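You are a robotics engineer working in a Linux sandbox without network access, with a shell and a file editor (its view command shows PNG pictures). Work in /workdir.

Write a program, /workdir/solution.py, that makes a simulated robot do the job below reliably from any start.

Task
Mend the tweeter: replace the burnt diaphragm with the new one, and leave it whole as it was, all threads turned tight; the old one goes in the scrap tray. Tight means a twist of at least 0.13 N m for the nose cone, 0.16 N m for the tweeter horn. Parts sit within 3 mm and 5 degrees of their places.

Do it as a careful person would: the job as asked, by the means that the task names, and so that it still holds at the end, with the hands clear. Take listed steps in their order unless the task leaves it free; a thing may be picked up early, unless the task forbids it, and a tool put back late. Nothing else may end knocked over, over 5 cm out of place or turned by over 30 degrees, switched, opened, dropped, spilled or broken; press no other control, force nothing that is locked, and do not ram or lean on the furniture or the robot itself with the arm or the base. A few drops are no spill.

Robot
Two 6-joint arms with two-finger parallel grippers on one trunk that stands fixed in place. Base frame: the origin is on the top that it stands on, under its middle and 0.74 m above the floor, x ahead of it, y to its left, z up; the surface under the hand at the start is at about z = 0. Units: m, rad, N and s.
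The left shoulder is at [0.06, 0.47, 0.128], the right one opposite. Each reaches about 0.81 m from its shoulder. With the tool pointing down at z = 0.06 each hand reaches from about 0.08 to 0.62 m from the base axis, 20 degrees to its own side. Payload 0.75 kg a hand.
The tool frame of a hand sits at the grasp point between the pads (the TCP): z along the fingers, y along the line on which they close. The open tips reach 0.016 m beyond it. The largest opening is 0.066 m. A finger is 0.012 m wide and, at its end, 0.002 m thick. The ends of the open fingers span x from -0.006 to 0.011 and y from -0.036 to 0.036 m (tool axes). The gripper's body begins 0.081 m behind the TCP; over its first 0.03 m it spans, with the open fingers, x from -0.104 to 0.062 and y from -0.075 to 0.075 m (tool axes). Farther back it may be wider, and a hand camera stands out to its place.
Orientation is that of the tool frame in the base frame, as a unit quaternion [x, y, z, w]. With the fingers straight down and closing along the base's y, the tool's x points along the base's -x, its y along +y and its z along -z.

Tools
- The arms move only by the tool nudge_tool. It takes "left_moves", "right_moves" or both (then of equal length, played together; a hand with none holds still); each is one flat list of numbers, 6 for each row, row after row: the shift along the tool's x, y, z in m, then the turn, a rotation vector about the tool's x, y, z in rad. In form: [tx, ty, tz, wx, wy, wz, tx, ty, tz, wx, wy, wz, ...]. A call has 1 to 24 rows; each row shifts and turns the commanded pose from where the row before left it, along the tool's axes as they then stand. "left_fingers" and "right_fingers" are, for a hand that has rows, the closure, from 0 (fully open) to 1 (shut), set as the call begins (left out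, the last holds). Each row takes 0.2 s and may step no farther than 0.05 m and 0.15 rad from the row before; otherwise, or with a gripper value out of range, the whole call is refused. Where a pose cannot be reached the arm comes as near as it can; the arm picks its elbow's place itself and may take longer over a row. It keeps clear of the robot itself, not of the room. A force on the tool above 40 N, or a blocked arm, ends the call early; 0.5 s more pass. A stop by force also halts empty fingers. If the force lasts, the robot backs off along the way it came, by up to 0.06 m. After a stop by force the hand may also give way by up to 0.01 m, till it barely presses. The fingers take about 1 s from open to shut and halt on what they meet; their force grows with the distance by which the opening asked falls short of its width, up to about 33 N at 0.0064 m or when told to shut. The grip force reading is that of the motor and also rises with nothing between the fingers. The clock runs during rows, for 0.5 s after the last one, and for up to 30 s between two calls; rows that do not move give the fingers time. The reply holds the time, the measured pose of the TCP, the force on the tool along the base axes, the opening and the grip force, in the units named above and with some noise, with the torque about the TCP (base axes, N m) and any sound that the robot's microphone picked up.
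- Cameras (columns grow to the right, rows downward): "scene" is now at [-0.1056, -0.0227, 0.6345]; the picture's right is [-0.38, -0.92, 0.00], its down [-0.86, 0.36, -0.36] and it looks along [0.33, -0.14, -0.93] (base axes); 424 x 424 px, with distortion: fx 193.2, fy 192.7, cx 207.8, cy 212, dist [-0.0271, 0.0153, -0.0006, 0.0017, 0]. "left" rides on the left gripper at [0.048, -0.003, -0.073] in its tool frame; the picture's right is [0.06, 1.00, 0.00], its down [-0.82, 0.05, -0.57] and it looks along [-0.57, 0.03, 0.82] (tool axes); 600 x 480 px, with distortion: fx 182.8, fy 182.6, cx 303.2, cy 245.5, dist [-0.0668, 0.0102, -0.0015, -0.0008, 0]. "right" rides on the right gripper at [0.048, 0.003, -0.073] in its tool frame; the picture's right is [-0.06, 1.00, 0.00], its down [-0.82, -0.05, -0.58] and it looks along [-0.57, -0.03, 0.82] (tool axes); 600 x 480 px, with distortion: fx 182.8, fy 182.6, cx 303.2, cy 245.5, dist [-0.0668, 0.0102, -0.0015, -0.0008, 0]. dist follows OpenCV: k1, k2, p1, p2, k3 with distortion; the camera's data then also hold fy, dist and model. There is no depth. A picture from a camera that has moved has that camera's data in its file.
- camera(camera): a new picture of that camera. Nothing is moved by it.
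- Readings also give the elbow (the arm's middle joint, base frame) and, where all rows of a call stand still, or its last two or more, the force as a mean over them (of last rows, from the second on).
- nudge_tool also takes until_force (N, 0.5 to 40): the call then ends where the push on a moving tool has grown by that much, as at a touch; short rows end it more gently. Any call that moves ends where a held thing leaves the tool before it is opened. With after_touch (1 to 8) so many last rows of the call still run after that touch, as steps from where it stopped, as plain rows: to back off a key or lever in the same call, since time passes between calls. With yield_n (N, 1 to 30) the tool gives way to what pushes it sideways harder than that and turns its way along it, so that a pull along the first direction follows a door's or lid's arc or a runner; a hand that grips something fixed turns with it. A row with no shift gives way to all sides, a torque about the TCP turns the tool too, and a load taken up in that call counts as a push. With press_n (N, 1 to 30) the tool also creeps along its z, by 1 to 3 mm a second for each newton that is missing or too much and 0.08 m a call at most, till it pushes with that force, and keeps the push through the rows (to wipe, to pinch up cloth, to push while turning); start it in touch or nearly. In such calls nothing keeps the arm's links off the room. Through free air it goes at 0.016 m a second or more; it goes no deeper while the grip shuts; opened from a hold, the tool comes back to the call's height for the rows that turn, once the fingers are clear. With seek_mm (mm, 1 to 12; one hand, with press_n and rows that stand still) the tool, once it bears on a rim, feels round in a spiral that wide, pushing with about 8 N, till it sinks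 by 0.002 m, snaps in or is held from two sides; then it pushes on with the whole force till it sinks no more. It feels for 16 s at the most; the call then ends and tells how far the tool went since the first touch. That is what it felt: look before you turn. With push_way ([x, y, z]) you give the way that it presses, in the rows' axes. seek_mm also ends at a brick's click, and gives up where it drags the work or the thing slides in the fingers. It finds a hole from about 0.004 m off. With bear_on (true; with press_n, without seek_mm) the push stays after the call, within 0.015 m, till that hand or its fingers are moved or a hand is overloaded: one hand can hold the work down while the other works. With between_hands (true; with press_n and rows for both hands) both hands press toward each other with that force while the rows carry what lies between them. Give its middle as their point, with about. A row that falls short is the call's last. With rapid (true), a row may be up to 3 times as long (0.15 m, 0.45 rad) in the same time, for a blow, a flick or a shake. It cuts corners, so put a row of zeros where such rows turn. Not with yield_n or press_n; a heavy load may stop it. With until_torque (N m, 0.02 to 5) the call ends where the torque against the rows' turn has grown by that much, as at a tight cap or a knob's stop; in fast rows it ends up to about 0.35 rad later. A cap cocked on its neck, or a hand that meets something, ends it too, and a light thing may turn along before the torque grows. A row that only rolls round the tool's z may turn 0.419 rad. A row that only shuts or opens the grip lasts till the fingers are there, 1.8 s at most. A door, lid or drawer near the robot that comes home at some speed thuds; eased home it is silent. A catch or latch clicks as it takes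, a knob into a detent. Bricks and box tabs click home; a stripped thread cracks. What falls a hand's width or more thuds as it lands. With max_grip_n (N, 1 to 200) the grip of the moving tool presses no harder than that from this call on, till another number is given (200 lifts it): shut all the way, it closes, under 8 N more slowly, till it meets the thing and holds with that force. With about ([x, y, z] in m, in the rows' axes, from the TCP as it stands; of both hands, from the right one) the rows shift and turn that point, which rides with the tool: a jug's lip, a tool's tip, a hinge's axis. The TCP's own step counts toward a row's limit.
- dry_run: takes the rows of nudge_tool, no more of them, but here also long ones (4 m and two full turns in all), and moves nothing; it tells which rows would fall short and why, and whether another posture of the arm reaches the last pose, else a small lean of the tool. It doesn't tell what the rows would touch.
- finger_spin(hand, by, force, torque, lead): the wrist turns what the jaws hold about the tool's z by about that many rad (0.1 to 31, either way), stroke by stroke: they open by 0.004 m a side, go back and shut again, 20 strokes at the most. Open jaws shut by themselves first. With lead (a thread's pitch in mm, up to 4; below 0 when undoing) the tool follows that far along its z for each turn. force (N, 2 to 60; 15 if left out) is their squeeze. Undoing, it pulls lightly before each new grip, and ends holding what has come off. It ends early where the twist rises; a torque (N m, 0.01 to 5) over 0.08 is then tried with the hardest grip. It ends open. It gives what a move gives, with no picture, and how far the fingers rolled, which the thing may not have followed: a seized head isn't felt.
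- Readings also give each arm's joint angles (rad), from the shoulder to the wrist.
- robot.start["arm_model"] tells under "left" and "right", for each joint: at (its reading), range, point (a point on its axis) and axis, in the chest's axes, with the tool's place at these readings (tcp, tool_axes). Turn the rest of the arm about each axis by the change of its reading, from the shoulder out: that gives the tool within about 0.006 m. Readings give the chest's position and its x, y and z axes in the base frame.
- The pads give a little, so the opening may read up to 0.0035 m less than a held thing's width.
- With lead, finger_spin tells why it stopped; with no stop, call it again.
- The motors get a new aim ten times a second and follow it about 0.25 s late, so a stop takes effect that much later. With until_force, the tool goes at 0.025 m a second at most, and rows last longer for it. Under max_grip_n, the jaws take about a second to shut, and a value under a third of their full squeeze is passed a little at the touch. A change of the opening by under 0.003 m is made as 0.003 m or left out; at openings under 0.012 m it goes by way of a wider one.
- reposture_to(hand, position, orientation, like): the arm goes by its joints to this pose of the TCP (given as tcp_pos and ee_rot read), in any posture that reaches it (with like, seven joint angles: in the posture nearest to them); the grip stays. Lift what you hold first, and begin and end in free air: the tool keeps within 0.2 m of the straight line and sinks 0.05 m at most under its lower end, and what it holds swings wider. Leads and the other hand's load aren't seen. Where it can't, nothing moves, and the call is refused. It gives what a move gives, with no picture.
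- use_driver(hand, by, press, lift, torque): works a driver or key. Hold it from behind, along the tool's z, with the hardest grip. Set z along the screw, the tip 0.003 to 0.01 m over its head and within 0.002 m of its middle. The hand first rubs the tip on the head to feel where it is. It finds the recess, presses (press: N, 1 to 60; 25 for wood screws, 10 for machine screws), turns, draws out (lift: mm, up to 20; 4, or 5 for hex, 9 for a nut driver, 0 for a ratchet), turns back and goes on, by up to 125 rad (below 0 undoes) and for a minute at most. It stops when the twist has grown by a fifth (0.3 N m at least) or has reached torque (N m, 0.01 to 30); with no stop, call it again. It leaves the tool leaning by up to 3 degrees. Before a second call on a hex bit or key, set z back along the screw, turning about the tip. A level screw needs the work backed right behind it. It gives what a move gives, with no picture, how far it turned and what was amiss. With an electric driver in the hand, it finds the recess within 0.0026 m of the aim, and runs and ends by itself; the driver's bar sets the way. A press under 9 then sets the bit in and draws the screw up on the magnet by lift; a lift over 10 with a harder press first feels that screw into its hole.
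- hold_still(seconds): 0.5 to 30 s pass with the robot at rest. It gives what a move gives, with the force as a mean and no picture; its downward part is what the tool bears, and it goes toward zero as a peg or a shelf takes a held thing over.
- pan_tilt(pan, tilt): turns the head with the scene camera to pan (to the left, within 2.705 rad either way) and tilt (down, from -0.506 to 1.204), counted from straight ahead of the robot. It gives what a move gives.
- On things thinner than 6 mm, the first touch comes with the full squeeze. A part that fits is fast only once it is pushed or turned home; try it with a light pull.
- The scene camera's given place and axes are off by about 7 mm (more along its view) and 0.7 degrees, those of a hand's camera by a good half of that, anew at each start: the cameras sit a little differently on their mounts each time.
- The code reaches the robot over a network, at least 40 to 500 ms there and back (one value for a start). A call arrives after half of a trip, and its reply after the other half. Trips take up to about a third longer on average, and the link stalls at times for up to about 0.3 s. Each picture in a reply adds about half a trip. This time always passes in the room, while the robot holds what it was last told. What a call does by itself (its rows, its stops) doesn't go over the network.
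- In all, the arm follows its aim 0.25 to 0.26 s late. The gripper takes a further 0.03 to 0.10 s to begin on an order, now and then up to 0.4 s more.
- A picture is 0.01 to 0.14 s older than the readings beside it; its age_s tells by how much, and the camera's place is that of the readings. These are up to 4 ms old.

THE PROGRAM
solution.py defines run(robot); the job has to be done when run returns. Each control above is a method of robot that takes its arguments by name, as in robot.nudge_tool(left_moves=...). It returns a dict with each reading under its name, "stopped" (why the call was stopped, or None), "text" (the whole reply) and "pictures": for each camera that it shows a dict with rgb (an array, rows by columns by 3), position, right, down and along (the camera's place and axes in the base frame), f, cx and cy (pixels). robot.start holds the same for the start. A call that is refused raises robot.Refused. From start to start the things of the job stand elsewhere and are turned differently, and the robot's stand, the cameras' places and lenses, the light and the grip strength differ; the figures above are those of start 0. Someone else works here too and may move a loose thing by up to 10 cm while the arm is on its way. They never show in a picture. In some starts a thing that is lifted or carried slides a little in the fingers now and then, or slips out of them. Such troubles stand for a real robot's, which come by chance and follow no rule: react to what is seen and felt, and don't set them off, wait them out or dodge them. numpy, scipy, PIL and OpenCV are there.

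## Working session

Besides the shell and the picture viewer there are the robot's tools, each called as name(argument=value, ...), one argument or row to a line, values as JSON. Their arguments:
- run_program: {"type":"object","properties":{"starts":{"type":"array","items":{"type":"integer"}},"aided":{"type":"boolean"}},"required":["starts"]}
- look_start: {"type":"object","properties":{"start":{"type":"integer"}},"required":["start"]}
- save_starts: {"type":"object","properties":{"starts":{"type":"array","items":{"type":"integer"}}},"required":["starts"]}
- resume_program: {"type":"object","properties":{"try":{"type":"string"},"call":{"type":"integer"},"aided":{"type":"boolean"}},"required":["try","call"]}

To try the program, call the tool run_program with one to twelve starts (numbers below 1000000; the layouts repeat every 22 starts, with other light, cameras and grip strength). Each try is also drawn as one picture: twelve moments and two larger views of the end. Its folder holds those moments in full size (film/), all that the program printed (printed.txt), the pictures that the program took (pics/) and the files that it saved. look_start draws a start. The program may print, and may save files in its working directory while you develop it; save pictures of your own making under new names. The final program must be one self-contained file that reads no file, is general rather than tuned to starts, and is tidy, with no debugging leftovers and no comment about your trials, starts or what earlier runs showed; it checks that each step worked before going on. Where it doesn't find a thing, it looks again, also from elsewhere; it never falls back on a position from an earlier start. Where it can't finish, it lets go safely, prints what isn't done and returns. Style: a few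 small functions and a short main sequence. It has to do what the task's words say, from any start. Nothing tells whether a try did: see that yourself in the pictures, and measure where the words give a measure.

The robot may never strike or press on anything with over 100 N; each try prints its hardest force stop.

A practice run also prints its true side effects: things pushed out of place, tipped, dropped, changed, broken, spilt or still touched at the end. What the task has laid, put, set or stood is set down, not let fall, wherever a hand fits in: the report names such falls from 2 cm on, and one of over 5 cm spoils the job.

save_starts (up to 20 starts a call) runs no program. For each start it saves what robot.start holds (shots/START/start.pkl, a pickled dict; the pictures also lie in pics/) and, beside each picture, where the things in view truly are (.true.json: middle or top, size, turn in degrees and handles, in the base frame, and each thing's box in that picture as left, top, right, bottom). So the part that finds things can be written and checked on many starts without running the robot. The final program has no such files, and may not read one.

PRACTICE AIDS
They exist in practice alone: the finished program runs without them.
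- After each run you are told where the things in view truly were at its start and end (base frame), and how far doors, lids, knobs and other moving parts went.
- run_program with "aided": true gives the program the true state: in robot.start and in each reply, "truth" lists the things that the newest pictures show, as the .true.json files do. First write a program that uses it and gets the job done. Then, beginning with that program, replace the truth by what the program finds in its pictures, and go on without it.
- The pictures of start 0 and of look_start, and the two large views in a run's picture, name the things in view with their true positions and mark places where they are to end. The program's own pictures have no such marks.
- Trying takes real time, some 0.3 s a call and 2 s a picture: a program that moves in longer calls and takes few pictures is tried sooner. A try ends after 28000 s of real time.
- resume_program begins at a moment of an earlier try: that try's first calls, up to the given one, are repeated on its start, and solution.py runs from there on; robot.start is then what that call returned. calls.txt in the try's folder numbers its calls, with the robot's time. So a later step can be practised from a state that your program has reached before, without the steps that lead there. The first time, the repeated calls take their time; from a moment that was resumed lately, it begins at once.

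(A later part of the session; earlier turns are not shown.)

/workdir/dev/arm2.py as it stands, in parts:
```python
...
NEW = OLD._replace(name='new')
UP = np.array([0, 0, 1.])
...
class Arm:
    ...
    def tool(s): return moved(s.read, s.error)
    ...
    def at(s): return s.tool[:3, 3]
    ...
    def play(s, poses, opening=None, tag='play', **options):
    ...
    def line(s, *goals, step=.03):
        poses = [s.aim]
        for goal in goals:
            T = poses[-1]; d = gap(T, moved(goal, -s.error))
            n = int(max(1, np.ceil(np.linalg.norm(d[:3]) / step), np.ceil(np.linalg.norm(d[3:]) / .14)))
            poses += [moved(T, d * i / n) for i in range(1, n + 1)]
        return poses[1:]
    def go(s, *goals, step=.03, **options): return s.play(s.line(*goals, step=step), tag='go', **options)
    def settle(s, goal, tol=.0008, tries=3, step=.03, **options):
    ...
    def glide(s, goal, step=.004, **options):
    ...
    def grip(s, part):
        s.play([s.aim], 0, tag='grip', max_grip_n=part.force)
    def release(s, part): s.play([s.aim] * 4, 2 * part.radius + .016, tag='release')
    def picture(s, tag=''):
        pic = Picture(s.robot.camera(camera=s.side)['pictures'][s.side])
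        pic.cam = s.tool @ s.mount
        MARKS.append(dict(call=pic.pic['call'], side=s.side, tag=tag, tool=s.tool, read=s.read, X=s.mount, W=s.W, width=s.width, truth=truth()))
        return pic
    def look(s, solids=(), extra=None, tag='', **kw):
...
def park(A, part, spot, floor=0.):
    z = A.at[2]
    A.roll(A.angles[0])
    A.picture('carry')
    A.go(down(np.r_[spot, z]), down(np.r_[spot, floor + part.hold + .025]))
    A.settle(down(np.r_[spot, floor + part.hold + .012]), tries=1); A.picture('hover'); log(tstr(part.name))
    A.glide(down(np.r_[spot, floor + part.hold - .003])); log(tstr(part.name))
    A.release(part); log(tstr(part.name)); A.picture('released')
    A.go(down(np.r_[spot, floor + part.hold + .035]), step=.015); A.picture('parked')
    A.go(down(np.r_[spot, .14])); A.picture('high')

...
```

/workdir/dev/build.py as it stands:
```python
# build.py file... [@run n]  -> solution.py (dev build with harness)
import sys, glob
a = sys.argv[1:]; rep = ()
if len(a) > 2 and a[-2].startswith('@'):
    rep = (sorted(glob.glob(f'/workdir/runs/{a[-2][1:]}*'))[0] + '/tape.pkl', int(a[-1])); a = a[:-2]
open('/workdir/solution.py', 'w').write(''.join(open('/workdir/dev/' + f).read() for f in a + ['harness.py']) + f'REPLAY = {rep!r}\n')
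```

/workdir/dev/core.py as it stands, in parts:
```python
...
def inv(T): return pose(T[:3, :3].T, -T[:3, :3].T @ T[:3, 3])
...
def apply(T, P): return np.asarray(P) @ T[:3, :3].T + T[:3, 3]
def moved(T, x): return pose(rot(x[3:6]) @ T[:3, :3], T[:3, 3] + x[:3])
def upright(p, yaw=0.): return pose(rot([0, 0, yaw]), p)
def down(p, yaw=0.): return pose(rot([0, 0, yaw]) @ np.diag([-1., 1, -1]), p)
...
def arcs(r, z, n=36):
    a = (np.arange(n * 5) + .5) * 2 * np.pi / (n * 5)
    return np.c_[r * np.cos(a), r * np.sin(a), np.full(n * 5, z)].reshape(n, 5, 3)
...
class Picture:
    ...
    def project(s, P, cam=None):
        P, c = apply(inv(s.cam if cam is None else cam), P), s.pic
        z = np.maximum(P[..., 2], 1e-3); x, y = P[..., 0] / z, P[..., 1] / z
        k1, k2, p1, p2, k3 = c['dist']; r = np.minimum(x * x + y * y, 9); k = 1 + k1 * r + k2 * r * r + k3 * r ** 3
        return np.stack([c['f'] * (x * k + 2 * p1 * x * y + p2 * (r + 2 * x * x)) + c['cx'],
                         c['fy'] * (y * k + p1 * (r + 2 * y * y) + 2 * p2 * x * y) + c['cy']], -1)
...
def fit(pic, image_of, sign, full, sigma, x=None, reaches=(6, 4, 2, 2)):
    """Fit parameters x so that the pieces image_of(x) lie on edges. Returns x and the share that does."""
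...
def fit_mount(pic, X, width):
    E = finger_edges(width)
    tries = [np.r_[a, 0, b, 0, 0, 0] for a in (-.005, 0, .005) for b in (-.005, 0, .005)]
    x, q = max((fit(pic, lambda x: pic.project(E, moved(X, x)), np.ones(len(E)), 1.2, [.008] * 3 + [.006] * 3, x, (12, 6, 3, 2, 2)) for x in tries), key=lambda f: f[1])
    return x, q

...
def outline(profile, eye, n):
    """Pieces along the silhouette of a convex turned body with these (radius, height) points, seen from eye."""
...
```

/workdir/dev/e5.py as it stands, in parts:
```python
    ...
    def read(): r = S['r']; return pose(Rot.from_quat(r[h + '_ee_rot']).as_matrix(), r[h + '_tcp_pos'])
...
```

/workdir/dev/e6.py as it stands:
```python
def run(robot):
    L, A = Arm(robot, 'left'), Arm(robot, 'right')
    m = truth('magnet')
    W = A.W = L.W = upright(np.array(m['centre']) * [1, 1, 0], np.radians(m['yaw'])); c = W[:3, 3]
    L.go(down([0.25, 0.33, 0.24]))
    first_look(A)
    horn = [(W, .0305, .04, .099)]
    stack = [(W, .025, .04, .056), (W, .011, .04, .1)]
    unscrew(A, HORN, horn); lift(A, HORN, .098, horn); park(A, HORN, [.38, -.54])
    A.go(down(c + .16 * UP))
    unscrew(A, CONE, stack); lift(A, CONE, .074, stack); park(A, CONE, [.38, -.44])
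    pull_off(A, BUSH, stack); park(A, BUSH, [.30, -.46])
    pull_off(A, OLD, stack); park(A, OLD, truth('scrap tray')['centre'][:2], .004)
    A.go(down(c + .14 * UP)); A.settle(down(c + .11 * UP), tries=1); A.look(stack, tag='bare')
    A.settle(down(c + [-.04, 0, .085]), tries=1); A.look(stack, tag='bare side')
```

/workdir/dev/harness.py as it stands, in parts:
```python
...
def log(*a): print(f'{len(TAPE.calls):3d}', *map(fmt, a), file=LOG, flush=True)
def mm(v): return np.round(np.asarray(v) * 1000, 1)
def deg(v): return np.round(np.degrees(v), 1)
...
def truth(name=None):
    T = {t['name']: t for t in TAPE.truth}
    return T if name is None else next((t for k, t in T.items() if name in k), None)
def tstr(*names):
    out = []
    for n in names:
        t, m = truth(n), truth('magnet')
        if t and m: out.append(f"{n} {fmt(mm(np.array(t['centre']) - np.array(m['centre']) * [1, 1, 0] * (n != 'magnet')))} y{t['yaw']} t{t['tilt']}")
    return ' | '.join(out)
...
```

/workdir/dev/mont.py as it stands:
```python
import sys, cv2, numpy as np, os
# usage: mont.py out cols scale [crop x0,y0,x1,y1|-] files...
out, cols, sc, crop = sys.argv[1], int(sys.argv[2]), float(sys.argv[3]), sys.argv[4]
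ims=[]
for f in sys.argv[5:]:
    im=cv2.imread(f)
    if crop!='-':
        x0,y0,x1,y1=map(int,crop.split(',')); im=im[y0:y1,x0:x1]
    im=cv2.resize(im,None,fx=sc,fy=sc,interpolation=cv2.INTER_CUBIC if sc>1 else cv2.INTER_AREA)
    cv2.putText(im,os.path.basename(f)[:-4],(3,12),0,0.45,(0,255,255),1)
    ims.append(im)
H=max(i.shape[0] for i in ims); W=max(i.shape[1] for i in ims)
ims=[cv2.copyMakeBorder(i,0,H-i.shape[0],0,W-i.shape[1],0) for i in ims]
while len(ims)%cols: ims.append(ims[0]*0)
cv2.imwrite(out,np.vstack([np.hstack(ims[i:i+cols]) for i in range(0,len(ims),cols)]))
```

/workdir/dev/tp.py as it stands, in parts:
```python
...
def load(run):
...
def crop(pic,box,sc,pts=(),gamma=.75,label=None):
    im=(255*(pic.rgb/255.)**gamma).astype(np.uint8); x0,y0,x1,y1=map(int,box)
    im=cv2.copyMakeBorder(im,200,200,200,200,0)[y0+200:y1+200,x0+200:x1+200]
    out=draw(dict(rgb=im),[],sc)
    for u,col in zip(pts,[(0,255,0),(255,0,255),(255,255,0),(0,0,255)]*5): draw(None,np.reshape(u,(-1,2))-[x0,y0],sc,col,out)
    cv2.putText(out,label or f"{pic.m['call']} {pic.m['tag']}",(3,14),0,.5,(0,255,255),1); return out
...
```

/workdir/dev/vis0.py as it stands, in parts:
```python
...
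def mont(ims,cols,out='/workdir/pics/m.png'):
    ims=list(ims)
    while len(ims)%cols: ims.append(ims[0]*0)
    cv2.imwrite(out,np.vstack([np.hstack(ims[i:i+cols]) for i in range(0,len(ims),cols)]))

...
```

```bash
cd /workdir; python3 - <<'E'
import json,glob,numpy as np
for n in (1,11,12,17,5):
    T=json.load(open(f'shots/{n}/pics/000_scene.true.json')); T=T['things'] if isinstance(T,dict) and 'things' in T else T
    print([t for t in T if 'leaflet' in t['name']])
E
ls runs/011_start1/film; python3 dev/mont.py pics/m.png 2 1 - runs/011_start1/film/0[479]*.png runs/011_start1/film/10*.png
```

```text
[{'name': 'tweeter leaflet', 'centre': [0.393, -0.022, 0.133], 'size': [0.42, 0.193, 0.265], 'yaw': -83.0, 'tilt': 0, 'foot_top_z': [0.0, 0.265], 'box': [102, 97, 232, 207]}]
[{'name': 'tweeter leaflet', 'centre': [0.405, 0.062, 0.133], 'size': [0.42, 0.193, 0.265], 'yaw': -90.0, 'tilt': 0, 'foot_top_z': [0.0, 0.265], 'box': [69, 67, 231, 186]}]
[{'name': 'tweeter leaflet', 'centre': [0.406, 0.006, 0.133], 'size': [0.42, 0.193, 0.265], 'yaw': -90.0, 'tilt': 0, 'foot_top_z': [0.0, 0.265], 'box': [121, 77, 258, 176]}]
[{'name': 'tweeter leaflet', 'centre': [0.4, -0.004, 0.133], 'size': [0.42, 0.193, 0.265], 'yaw': -88.0, 'tilt': 0, 'foot_top_z': [0.0, 0.265], 'box': [135, 142, 248, 220]}]
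[{'name': 'tweeter leaflet', 'centre': [0.394, 0.043, 0.133], 'size': [0.42, 0.193, 0.265], 'yaw': -89.0, 'tilt': 0, 'foot_top_z': [0.0, 0.265], 'box': [102, 94, 252, 197]}]
00_0s.png
01_21s.png
02_41s.png
03_59s.png
04_77s.png
05_93s.png
06_114s.png
07_142s.png
08_171s.png
09_208s.png
10_244s.png
11_279s.png
```

View /workdir/pics/m.png

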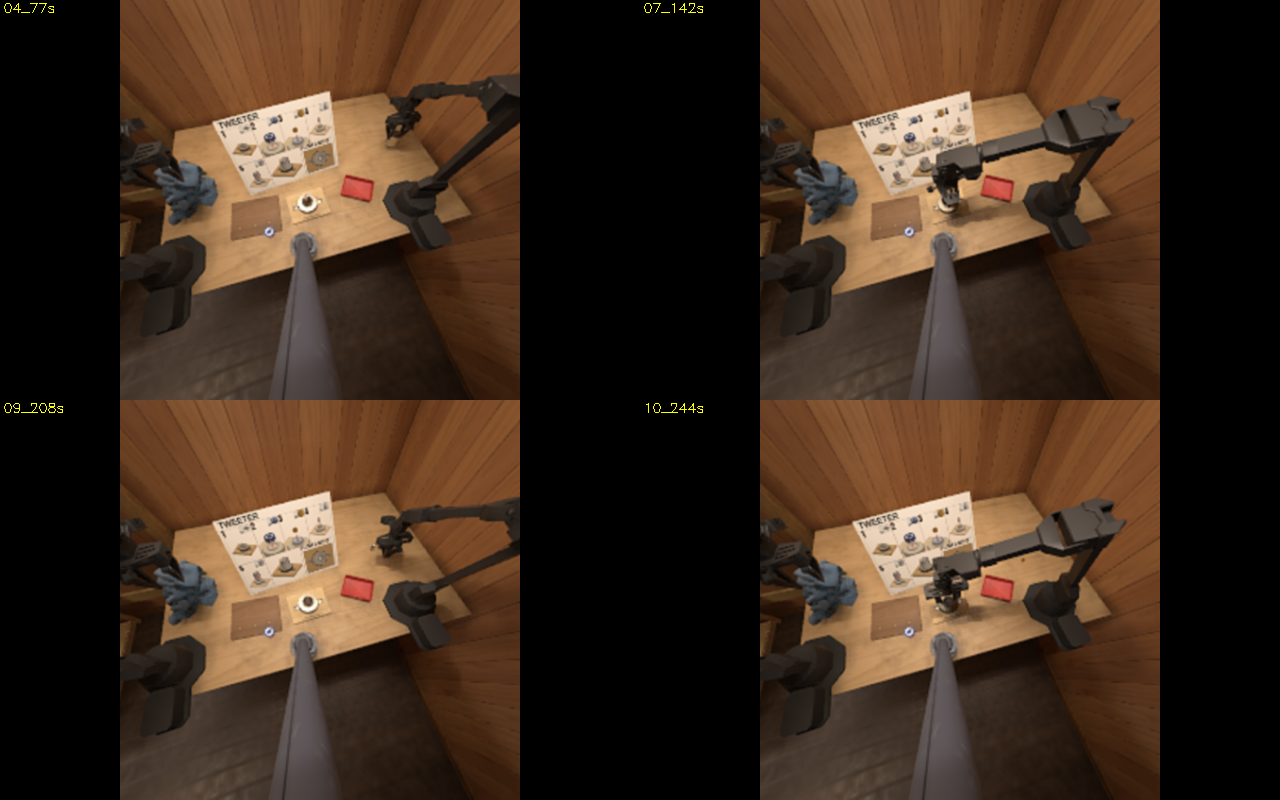

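```bash
cd /workdir/dev; cat > t8.py <<'E'
from tp import *
P=load('011')
W=P[5].m['W']
ims=[]
CONEP=[(.01,0),(.01,.017),(.0094,.021),(.0078,.0255),(.0053,.029),(.0025,.0312),(.0003,.032)]
def show(pic,T,E,s,sc):
    u=pic.project(apply(T,E[:,2])); c=u.mean(0); ims.append(crop(pic,(round(c[0])-s,round(c[1])-s,round(c[0])+s,round(c[1])+s),sc,[u]))
for k,z in ((50,.066),(52,.066),(64,.0688)):
    pic=P[k]; T=W@upright([0,0,z]); show(pic,T,outline(CONEP,apply(inv(T),pic.cam[:3,3]),30),40,5)
T=P[73].m['tool']; held=inv(T)@W@upright([0,0,.070])
for k in (78,83):
    pic=P[k]; T=pic.m['tool']@held; show(pic,T,outline(CONEP,apply(inv(T),pic.cam[:3,3]),30),40,5)
pic=P[88]; T=P[86].m['tool']@held; show(pic,T,outline(CONEP,apply(inv(T),pic.cam[:3,3]),30),40,5)
held=inv(P[99].m['tool'])@W@upright([0,0,.055])
for k in (95,103,108):
    pic=P[k]; T=pic.m['tool']@held if k>95 else W@upright([0,0,.055]); show(pic,T,np.vstack([arcs(.008,.011,16),arcs(.0037,.011,10),arcs(.008,0,16)]),25,8)
held=inv(P[25].m['tool'])@W@upright([0,0,.045])
for k in (34,39,44):
    pic=P[k]; T=pic.m['tool']@held if k<44 else P[42].m['tool']@held; show(pic,T,np.vstack([arcs(.028,.054,30),arcs(.0244,.054,30),arcs(.0255,0,30),arcs(.013,.016,16)]),80,2.5)
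mont(ims,4)
E
python3 t8.py
```

```text
(no output)
```

View /workdir/pics/m.png

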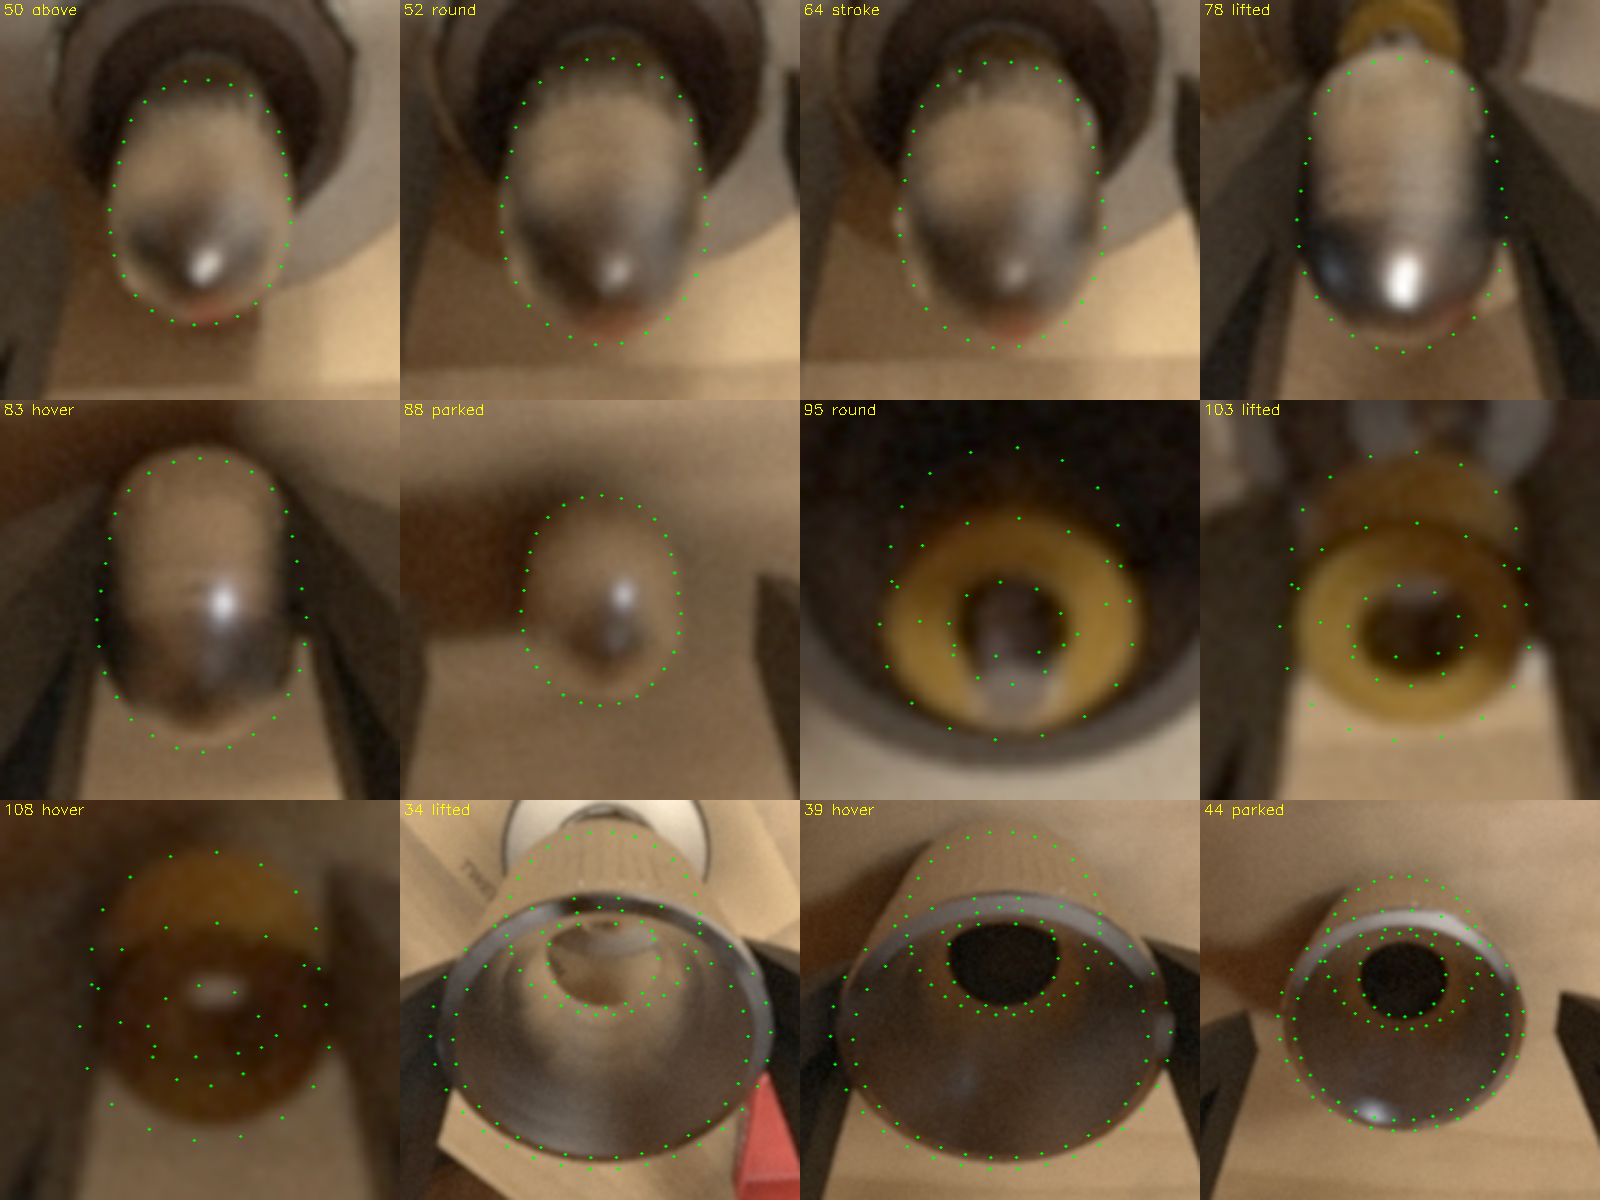

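```bash
cd /workdir; python3 - <<'E'
s=open('dev/arm2.py').read()
s=s.replace("    A.release(part); log(tstr(part.name)); A.picture('released')","    A.release(part); log(tstr(part.name)); A.picture('released'); PARKED[part.name] = A.read")
s=s.replace("UP = np","PARKED = {}\nUP = np")
s+='''
BLUE, LIGHT = np.array([-.6, 0, .6]), np.ones(3) / 3
def disc_edges():
    rings = (.02, -BLUE, 24), (.0158, BLUE, 24), (.00865, -BLUE, 16), (.0035, LIGHT, 8)
    return np.vstack([arcs(r, .015, n) for r, _, n in rings]), np.vstack([np.tile(c, (n, 1)) for _, c, n in rings])
def see_disc(pic, T, sigma=(.01, .3), tilts=(0,)):
    E, sign = disc_edges(); top = upright([0, 0, .015]); E = E - [0, 0, .015]; T = T @ top
    x, q = max((fit(pic, lambda x: pic.project(apply(moved(T, x), E)), sign, .5, np.repeat(sigma, 3), np.r_[0, 0, 0, a, b, 0], (5, 4, 3, 2, 2)) for a in tilts for b in tilts), key=lambda f: f[1])
    F = moved(T, x); MARKS[-1]['uv'] = [pic.project(apply(F, E[:, 2]))]
    log('DISC q', q, 'shift', mm(x[:3]), 'tilt', deg(F[:2, 2]))
    return F @ inv(top)
def ground(pic, uv, z):
    c = pic.pic
    n = cv2.undistortPoints(np.array(uv, float).reshape(-1, 1, 2), np.array([[c['f'], 0, c['cx']], [0, c['fy'], c['cy']], [0, 0, 1]]), np.array(c['dist']))[:, 0]
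    d = np.c_[n, np.ones(len(n))] @ pic.cam[:3, :3].T
    return pic.cam[:3, 3] + d * ((z - pic.cam[2, 3]) / d[:, 2:])
def blue_near(pic, p, z):
    rgb = cv2.GaussianBlur(pic.rgb.astype(np.float32), (0, 0), 1); b = (rgb[..., 2] - rgb[..., 0]) / (rgb.sum(-1) + 60)
    P = ground(pic, np.argwhere(b > .05)[:, ::-1], z); P = P[np.linalg.norm(P[:, :2] - p[:2], axis=1) < .05]
    return (P.min(0) + P.max(0)) / 2
def wiggle(A, goal, amp=.006, n=24, per=5, **kw):
    poses = A.line(goal); end = poses[-1]; poses = []
    for k in range(n - 1):
        a, ph = amp * (1 - k / n), k * 2 * np.pi / per
        poses.append(moved(end, a * np.r_[np.cos(ph), np.sin(ph), 0, 0, 0, 0]))
    A.play(poses + [end], tag='wiggle', **kw)
def repick(A, part):
    T = moved(PARKED[part.name], A.error); p = T[:3, 3] * [1, 1, 0] + (part.hold) * UP
    A.go(down(np.r_[A.at[:2], .15]), down(np.r_[p[:2], .15]), down(p + .03 * UP), opening=2 * part.radius + .016)
    A.settle(down(p + .03 * UP), tries=1); A.picture('repick')
    A.settle(down(p), step=.015); A.picture('round'); A.grip(part); A.picture('held'); log(tstr(part.name))
    held = inv(A.tool) @ upright(np.r_[p[0], A.at[1], 0])
    A.go(down(np.r_[p[:2], .12 + part.hold]))
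    return held
def hover(A, part, held, z, solids, tol=.0006):
    c = A.W[:3, 3]; off = np.r_[(A.tool[:3, :3] @ held[:3, 3])]
    goal = lambda z: down(c + z * UP - off, A.yaw)
    A.go(goal(z + .02)); A.settle(goal(z + .012), tries=1); A.look(solids, tag='hover')
    A.settle(goal(z + .003), tol=tol); A.look(solids, tag='hover'); log('part at', mm(apply(A.tool, held[:3, 3]) - c), tstr(part.name))
    return goal
'''
open('dev/arm2.py','w').write(s)
e=open('dev/e6.py').read()
e+='''
    A.go(down(c + .15 * UP), down([.25, -.3, .2]))
    bare = [(W, .004, .04, .074)]
    L.play(L.line(down(c + .22 * UP)) + [down(c + .22 * UP)] * 2)
    x, q = fit_mount(L.picture('mount'), L.mount, L.width); L.mount = moved(L.mount, x); log('mount', mm(x), q)
    L.settle(down(c + .165 * UP), tries=1)
    L.look(bare, sigma=(.02, .1), starts=[np.r_[a, b, 0, 0, 0, 0] for a in np.arange(-3, 4) * .007 for b in np.arange(-3, 4) * .007], reaches=(10, 6, 4, 3, 2, 2))
    L.settle(down(c + .12 * UP), tries=1); L.look(bare)
    p = np.array(truth('new')['centre'])
    L.settle(down(p + .1 * UP), tries=1); pic = L.picture('disc')
    D = see_disc(pic, upright(blue_near(pic, p, .022) - .015 * UP), tilts=(-.3, 0, .3))
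    L.settle(down(D[:3, 3] + .055 * UP), tries=1); D = see_disc(L.picture('disc'), D)
    p = apply(D, [0, 0, .0075]); log('disc', mm(p), tstr('magnet', 'new'))
    L.settle(down(p + .0125 * UP), step=.015, opening=.056); D = see_disc(L.picture('round'), D)
    L.grip(NEW); D = see_disc(L.picture('held'), D); held = inv(L.tool) @ D; log(mm(held[:3, 3]))
    corner = apply(W, [-.06, .044, .0125])
    L.go(down(L.at + .04 * UP), down(corner + .05 * UP))
    L.settle(down(corner + .04 * UP), tries=1); pic = L.look(bare, tag='corner'); held = inv(L.tool) @ see_disc(pic, L.tool @ held); log(mm(held[:3, 3]))
    L.glide(down(corner + (held[2, 3] - .002) * UP)); log(tstr('magnet', 'new'))
    L.release(NEW); L.go(down(corner + .08 * UP), step=.015); L.go(down(corner + .12 * UP), down([.25, .3, .2]))
    A.go(down(corner + .15 * UP), opening=.054); A.settle(down(corner + .07 * UP), tries=1)
    pic = A.look(bare, tag='corner'); D = see_disc(pic, upright(blue_near(pic, corner, .0275) - .015 * UP), (.01, .02)); log(mm(D[:3, 3] - c), tstr('new'))
    A.settle(down(np.r_[D[:2, 3], .0125 + NEW.hold]), step=.015); A.look(bare, tag='round')
    A.grip(NEW); pic = A.look(bare, tag='held'); D = see_disc(pic, D, (.003, .02)); held = inv(A.tool) @ D; log(mm(held[:3, 3]))
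    A.go(down(np.r_[A.at[:2], .125]))
    pic = A.picture('lifted'); held = inv(A.tool) @ see_disc(pic, A.tool @ held, (.002, .02)); log(mm(held[:3, 3]))
    goal = hover(A, NEW, held, .074, bare + [(W @ upright([0, 0, .077]), .021, 0, .028)])
    A.glide(goal(.070)); A.look(bare, tag='touch'); log(tstr('magnet', 'new'))
    A.aim = A.read
    wiggle(A, goal(.066)); A.look(bare, tag='wiggled'); log(tstr('magnet', 'new'))
'''
open('dev/e8.py','w').write(e)
E
python3 dev/build.py core.py arm2.py e8.py @011 149
```

```text
(no output)
```

resume_program(
  try="runs/011_start1",
  call=149,
  aided=true,
)

```text
start 1: the program ran to its end; ended at 375 s after 45 calls; force stops 0; side effects: tw dome is still touched; picture: runs/013_start1/film.png
truly, at the start (base frame, m): tweeter magnet middle [0.163, -0.052, 0.037], turned -88.0 degrees; new diaphragm middle [0.089, 0.118, 0.016], turned 59.0 degrees; brass bush middle [0.163, -0.052, 0.06], turned -88.0 degrees; nose cone middle [0.163, -0.052, 0.082], turned -88.0 degrees; tweeter horn middle [0.163, -0.052, 0.067], turned -88.0 degrees; burnt diaphragm middle [0.163, -0.052, 0.047], turned -88.0 degrees; scrap top [0.18, -0.279, 0.004], turned -121.0 degrees; tweeter leaflet middle [0.393, -0.022, 0.133], turned -83.0 degrees; peg board middle [0.171, 0.165, 0.008], turned -94.0 degrees; scrap tray middle [0.18, -0.279, 0.014], turned -121.0 degrees; blue t-shirt middle [0.367, 0.428, 0.044], its own corners (two of the hem, then the upper outer ends) [[0.359, 0.522, 0.003], [0.386, 0.418, 0.002], [0.239, 0.509, 0.012], [0.427, 0.497, 0.001]], the middle of its top edge [0.336, 0.318, 0.005], 12% lying open
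truly, at the end (base frame, m): tweeter magnet middle [0.162, -0.055, 0.037], turned -87.0 degrees; new diaphragm middle [0.161, -0.056, 0.072], turned 55.0 degrees; brass bush middle [0.296, -0.46, 0.006], turned -87.0 degrees; tweeter horn middle [0.377, -0.537, 0.027], turned -116.0 degrees; burnt diaphragm middle [0.177, -0.28, 0.012], turned -81.0 degrees; scrap top [0.18, -0.279, 0.004], turned -121.0 degrees; tweeter leaflet middle [0.393, -0.022, 0.133], turned -83.0 degrees; peg board middle [0.171, 0.165, 0.008], turned -94.0 degrees; scrap tray middle [0.18, -0.279, 0.014], turned -121.0 degrees; blue t-shirt middle [0.367, 0.428, 0.044], its own corners (two of the hem, then the upper outer ends) [[0.359, 0.522, 0.003], [0.386, 0.418, 0.002], [0.239, 0.509, 0.012], [0.427, 0.497, 0.001]], the middle of its top edge [0.336, 0.318, 0.005], 12% lying open
```

```bash
cd /workdir; cut -c1-160 runs/013_start1/log.txt | awk '$1>149'; head -3 runs/013_start1/calls.txt; tail -2 runs/013_start1/calls.txt; python3 dev/tp.py 013
```

```text
150 go t282.6 r p [88.5 -246.2 201.5] lag [1.5 1.8 1.5] tilt [-0.3 0.6] q6 0.73 F [2.8 3.3 1.1] Tz -0.05 w 56.1 0.1  
151 play t286.6 l p [3.6 4 224.7] lag [3.6 4 4.7] tilt [0.5 -0.2] q6 1.367 F [-0.4 3.6 -0.9] Tz -0.11 w 66 0  
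152 mount [-2.9 -3.6 2.6 -6.9 1 1.9] 0.9895
153 settle t290.7 l p [-0.2 3.1 163.8] lag [-0.2 3.1 -1.2] tilt [0.3 0.3] q6 1.375 F [-2.4 7.1 -2.1] Tz -0.02 w 66 0  
154 LOOK  q 0.89 117 err [2.4 12.7 3.6] [-0.1 7.4 -0.5] change [2.4 12.7 3.6] [-0.1 7.4 -0.5] at [2.2 15.8 167.4]
155 settle t295.1 l p [-0.1 0.2 119.2] lag [-0.1 0.2 -0.8] tilt [0.1 0.1] q6 1.442 F [-1.2 6.3 -2.7] Tz 0 w 66 0  
156 LOOK  q 0.72 111 err [3 14.1 -0.4] [0.1 7.5 0.4] change [0.6 1.4 -4] [0.2 0.1 1] at [0.5 1.6 115.2]
157 settle t300.1 l p [-73.4 170.1 116.8] lag [0.6 0.1 0.8] tilt [-0 -0.4] q6 1.616 F [-0.1 0.1 -0.9] Tz -0.01 w 66 0.1  
158 DISC q 0.7911 shift [0.8 -0.9 -3.5] tilt [-1.4 -1.8]
159 settle t304.2 l p [-67.7 170.4 61.3] lag [0.3 -0.4 2.7] tilt [0.1 -0.6] q6 1.627 F [-0.4 0.8 0] Tz 0.04 w 66 0  
160 DISC q 0.7147 shift [-3.1 1.2 4.3] tilt [3.4 0.7]
160 disc [91.1 119.5 15.4] magnet [162 -55 37] y-87.0 t0 | new [-73 173 16] y59.0 t0
161 settle t308.4 l p [-70.9 170.3 29] lag [1 -1.2 1.1] tilt [0.2 -0.1] q6 1.655 F [-0.3 0.1 0] Tz 0 w 56.1 0.1  
162 settle t311.9 l p [-72 171.1 27.9] lag [-0.1 -0.4 -0] tilt [-0.1 0.2] q6 1.651 F [-0.1 1 0.7] Tz 0.02 w 56.1 0.1  
163 DISC q 0.6003 shift [-0.5 0.3 -0.7] tilt [2.8 0.2]
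164 grip t314.5 l p [-71.5 170.3 27.8] lag [0.5 -0.8 -0.1] tilt [-0 -0.1] q6 1.653 F [1.5 -2.4 1.6] Tz -0.04 w 39.3 10.1  
165 DISC q 0.5607 shift [0.4 -1.5 0.2] tilt [1.7 1.8]
165 [0.5 -0.3 20.4]
166 go t317.1 l p [38.3 64.9 60.2] lag [-3.6 3.4 -2.3] tilt [-0.1 0.2] q6 1.374 F [-2.1 6.3 -0.1] Tz 0.04 w 39.3 9.4  
167 settle t320.6 l p [40.5 62.7 48] lag [-1.4 1.2 -4.5] tilt [-0.2 0.4] q6 1.374 F [-0.2 1.1 0] Tz -0.01 w 39.3 10  
168 LOOK corner q 0.43 61 err [2.9 13.7 -2.1] [-0.8 6.2 2.3] change [-0.1 -0.3 -1.7] [-0.9 -1.3 1.9] at [40.4 62.3 46.3]
168 DISC q 0.6027 shift [0.1 0 -0.4] tilt [0.9 1.5]
168 [0.5 -0.2 20.8]
169 glide t322.6 l p [40.7 61.9 32.4] lag [-2.2 -2.1 7.3] tilt [-0.1 -0.4] q6 1.326 F [-1.2 0.7 4.9] Tz 0.11 w 39.3 10  
169 magnet [162 -55 37] y-87.0 t0 | new [40 62 23] y55.0 t1
170 release t324.5 l p [43.8 63.1 30.9] lag [0.9 -0.9 5.8] tilt [-0.1 -0] q6 1.326 F [0.3 2.1 2.6] Tz 0.07 w 56.4 0.1  
171 go t326.2 l p [43.5 63.3 81.1] lag [1.6 1.8 -11.4] tilt [-0.5 1] q6 1.307 F [0.3 -1 -3.2] Tz 0.05 w 56.4 0  
172 go t329.5 l p [88.2 350.6 197] lag [1.2 -1.4 -3] tilt [-0.4 -0.6] q6 0.801 F [3.1 -3.8 1.3] Tz 0.03 w 56.4 0.1  
173 go t332.4 r p [41.8 58.2 164.2] lag [-0.1 -3.3 1.7] tilt [-0.4 0.1] q6 1.283 F [-1.8 -7.7 -3] Tz 0.06 w 53.1 0  
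174 settle t336.4 r p [41.6 61.2 79.4] lag [-0.3 -0.3 -3.1] tilt [-0.4 -0.5] q6 1.285 F [0.5 0.6 -1.2] Tz 0 w 53.1 0  
175 LOOK corner q 0.55 93 err [3.3 0 -1.7] [-0.7 -0.5 0.4] change [0.1 -0.2 -0.2] [-0.2 -0 -0.4] at [41.7 60.9 79.2]
175 DISC q 0.8256 shift [0.1 0.2 0.6] tilt [1.2 0]
175 [40.3 61.2 13.1] new [40 62 23] y55.0 t0
176 settle t340.6 r p [40 61.9 38.9] lag [-0.3 0.8 2.4] tilt [-0 0.3] q6 1.279 F [1.6 3.7 0] Tz 0.04 w 53.1 0.1  
177 settle t344.1 r p [41 61.6 37.7] lag [0.7 0.5 1.2] tilt [0.2 0.1] q6 1.286 F [0.4 1.6 0.2] Tz 0.04 w 53.1 0  
178 settle t347.6 r p [41.2 61.4 37] lag [0.9 0.3 0.5] tilt [0.3 0.3] q6 1.288 F [-0.8 -2.2 -0.4] Tz 0.02 w 53.1 0  
179 LOOK round q 0.46 38 err [4.8 0.4 -3.9] [-1.2 -1 -0.2] change [1.5 0.3 -2.2] [-0.5 -0.5 -0.6] at [42.7 61.8 34.8]
180 grip t349.8 r p [41.5 60.9 34.8] lag [-1.2 -0.9 0] tilt [0.5 -0.4] q6 1.288 F [-1 -0.7 1] Tz 0.02 w 39.3 9.6  
181 LOOK held q 0.5 36 err [4.1 0.1 -2.6] [-0.2 -1 0.1] change [-0.7 -0.3 1.4] [1 -0 0.3] at [40.8 60.6 36.1]
181 DISC q 0.5568 shift [0.8 -0.6 -0.8] tilt [0.4 -1.1]
181 [-0.3 0 23.9]
182 go t351.4 r p [38.8 60 114.1] lag [-2 -0.6 -10.9] tilt [-0.5 -1.3] q6 1.285 F [0 0 -3.5] Tz -0.04 w 39.3 9.4  
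183 DISC q 0.5218 shift [0.6 0.1 -1.2] tilt [0.3 -0.1]
183 [-1.2 0.4 25]
184 go t353.0 r p [-0.5 2 115] lag [0.4 1.9 -4] tilt [-0.3 -0.7] q6 1.33 F [3 7.3 0.4] Tz 0.1 w 39.3 10.3  
185 settle t356.5 r p [-2 -0.1 110] lag [-1.1 -0.2 -1] tilt [-0.2 -0.3] q6 1.333 F [1.3 0.5 -0.5] Tz 0.01 w 39.3 9.9  
186 LOOK hover q 0.79 72 err [3.5 0.7 -1.5] [-0.7 -0.2 0.9] change [-0.5 0.6 1] [-0.5 0.7 0.8] at [-2.6 0.5 111.1]
187 settle t360.3 r p [-1.1 0.5 103.4] lag [-0.1 0.3 1.3] tilt [-0.1 0.2] q6 1.337 F [0.9 -1.2 -0.5] Tz -0.01 w 39.3 10.5  
188 settle t363.8 r p [-1.4 0.4 100.1] lag [-0.4 0.2 -2] tilt [-0.2 -0.2] q6 1.339 F [0.3 1.5 -0.9] Tz -0.01 w 39.3 9.9  
189 settle t367.3 r p [-0.2 -0.8 103.1] lag [0.8 -1 1] tilt [0.2 -0] q6 1.342 F [-0.4 1.5 -0.2] Tz 0.02 w 39.3 9.7  
190 LOOK hover q 0.76 73 err [3 1 -1.9] [-0.7 -0.4 0.9] change [-0.5 0.3 -0.3] [-0 -0.1 0] at [-0.7 -0.5 102.7]
190 part at [0.6 -0.1 77.7] new [-1 -1 88] y55.0 t1
191 glide t368.9 r p [-1.9 0.9 95.4] lag [-1.2 2.4 6] tilt [0 0.1] q6 1.339 F [-0.7 0.1 3.9] Tz -0.11 w 39.3 10.1  
192 LOOK touch q 0.62 87 err [2.9 0.9 -1.7] [-0.8 -0.6 0.9] change [-0.1 -0.1 0.1] [-0 -0.3 -0.1] at [-2 0.8 95.6]
192 magnet [162 -55 37] y-87.0 t0 | new [-2 0 81] y55.0 t0
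193 wiggle t374.8 r p [-0.8 -0.5 86.1] lag [0.1 -0.7 -5] tilt [-0.4 -0.5] q6 1.328 F [-0.9 1.4 -0.1] Tz -0.05 w 39.3 9.8  
194 LOOK wiggled q 0.62 83 err [3.5 0.9 -2] [-0.8 -0.1 0.9] change [0.6 -0 -0.3] [-0 0.6 0] at [-0.2 -0.5 85.8]
194 magnet [162 -55 37] y-87.0 t0 | new [-1 -1 72] y55.0 t1
194 real seconds 149
1 2.9 s nudge_tool
2 7.0 s nudge_tool
3 7.2 s camera
193 374.8 s nudge_tool
194 375.0 s camera
[(3, 'mount'), (5, ''), (8, 'above'), (10, 'round'), (14, 'stroke'), (18, 'stroke'), (22, 'stroke'), (25, 'turned'), (27, 'pulled'), (34, 'lifted'), (36, 'carry'), (39, 'hover'), (42, 'released'), (44, 'parked'), (46, 'high'), (50, 'above'), (52, 'round'), (56, 'stroke'), (60, 'stroke'), (64, 'stroke'), (68, 'stroke'), (73, 'turned'), (75, 'pulled'), (78, 'lifted'), (80, 'carry'), (83, 'hover'), (86, 'released'), (88, 'parked'), (90, 'high'), (93, 'above'), (95, 'round'), (97, 'round'), (99, 'held'), (103, 'lifted'), (105, 'carry'), (108, 'hover'), (111, 'released'), (113, 'parked'), (115, 'high'), (118, 'above'), (120, 'round'), (124, 'round'), (126, 'held'), (132, 'lifted'), (134, 'carry'), (137, 'hover'), (140, 'released'), (142, 'parked'), (144, 'high'), (147, 'bare'), (149, 'bare side'), (152, 'mount'), (154, ''), (156, ''), (158, 'disc'), (160, 'disc'), (163, 'round'), (165, 'held'), (168, 'corner'), (175, 'corner'), (179, 'round'), (181, 'held'), (183, 'lifted'), (186, 'hover'), (190, 'hover'), (192, 'touch'), (194, 'wiggled')]
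```

```bash
cd /workdir
python3 dev/tp.py 013 4 3 235,160,365,290 163 165 168 175 179 181 183 194
```

```text
(no output)
```

View /workdir/pics/m.png

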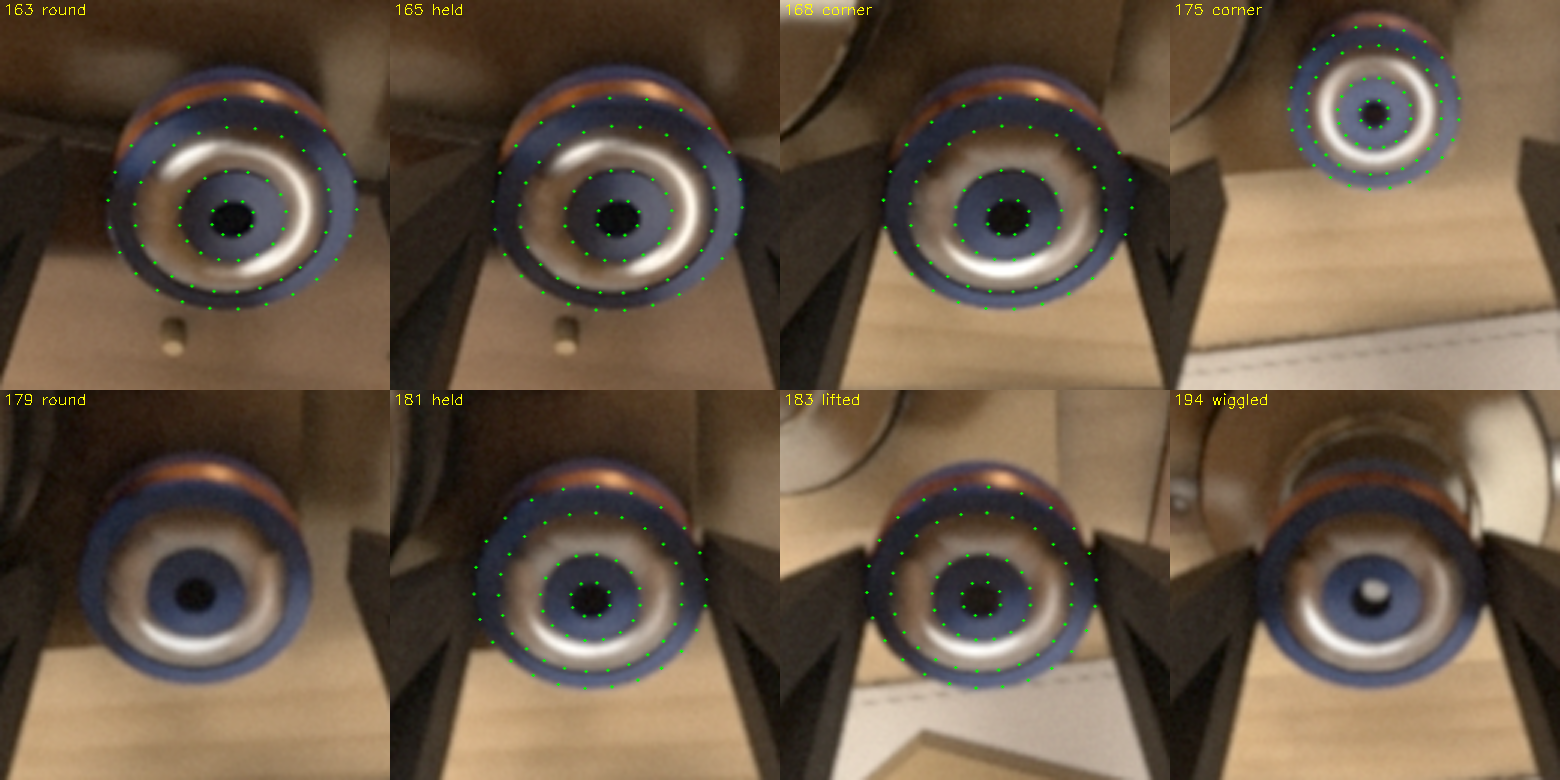

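```bash
cd /workdir; python3 - <<'E'
e=open('dev/e8.py').read()
e+='''
    home = A.at - c; home[:2] = [.0002, 0]
    def G(dx, dy, z): return down(c + [home[0] + dx * .001, home[1] + dy * .001, z + .0215])
    for i, (dx, dy) in enumerate([(1, 0), (0, 1.5), (-2, 0), (0, -2.5), (2, 2), (-3, 1)] * 2):
        A.glide(G(0, 0, .079))
        A.settle(G(dx, dy, .077), tries=2); A.look(bare, tag='hover')
        A.glide(G(dx, dy, .072))
        log('TRIAL', i, dx, dy, tstr('magnet', 'new'))
        if i < 6:
            A.aim = A.read
            wiggle(A, G(dx, dy, .067))
        else:
            A.play([A.aim] * 2, tag='seek', press_n=8, seek_mm=4); A.aim = A.read
        log('RESULT', i, tstr('magnet', 'new'))
'''
open('dev/e9.py','w').write(e)
E
python3 dev/build.py core.py arm2.py e9.py @013 194
```

```text
(no output)
```

resume_program(
  try="runs/013_start1",
  call=194,
  aided=true,
)

```text
start 1: the program ran to its end; ended at 601 s after 72 calls; force stops 0; side effects: tw dome is still touched; picture: runs/014_start1/film.png
truly, at the start (base frame, m): tweeter magnet middle [0.163, -0.052, 0.037], turned -88.0 degrees; new diaphragm middle [0.089, 0.118, 0.016], turned 59.0 degrees; brass bush middle [0.163, -0.052, 0.06], turned -88.0 degrees; nose cone middle [0.163, -0.052, 0.082], turned -88.0 degrees; tweeter horn middle [0.163, -0.052, 0.067], turned -88.0 degrees; burnt diaphragm middle [0.163, -0.052, 0.047], turned -88.0 degrees; scrap top [0.18, -0.279, 0.004], turned -121.0 degrees; tweeter leaflet middle [0.393, -0.022, 0.133], turned -83.0 degrees; peg board middle [0.171, 0.165, 0.008], turned -94.0 degrees; scrap tray middle [0.18, -0.279, 0.014], turned -121.0 degrees; blue t-shirt middle [0.367, 0.428, 0.044], its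 own corners (two of the hem, then the upper outer ends) [[0.359, 0.522, 0.003], [0.386, 0.418, 0.002], [0.239, 0.509, 0.012], [0.427, 0.497, 0.001]], the middle of its top edge [0.336, 0.318, 0.005], 12% lying open
truly, at the end (base frame, m): tweeter magnet middle [0.17, -0.06, 0.037], turned -87.0 degrees; new diaphragm middle [0.155, -0.056, 0.066], turned 59.0 degrees; brass bush middle [0.296, -0.46, 0.006], turned -87.0 degrees; nose cone middle [0.374, -0.439, 0.016], turned -143.0 degrees; tweeter horn middle [0.377, -0.537, 0.027], turned -116.0 degrees; burnt diaphragm middle [0.177, -0.28, 0.012], turned -81.0 degrees; scrap top [0.18, -0.279, 0.004], turned -121.0 degrees; tweeter leaflet middle [0.393, -0.022, 0.133], turned -83.0 degrees; peg board middle [0.171, 0.165, 0.008], turned -94.0 degrees; scrap tray middle [0.18, -0.279, 0.014], turned -121.0 degrees; blue t-shirt middle [0.367, 0.428, 0.044], its own corners (two of the hem, then the upper outer ends) [[0.359, 0.522, 0.003], [0.386, 0.418, 0.002], [0.239, 0.509, 0.012], [0.427, 0.497, 0.001]], the middle of its top edge [0.336, 0.318, 0.005], 12% lying open
```

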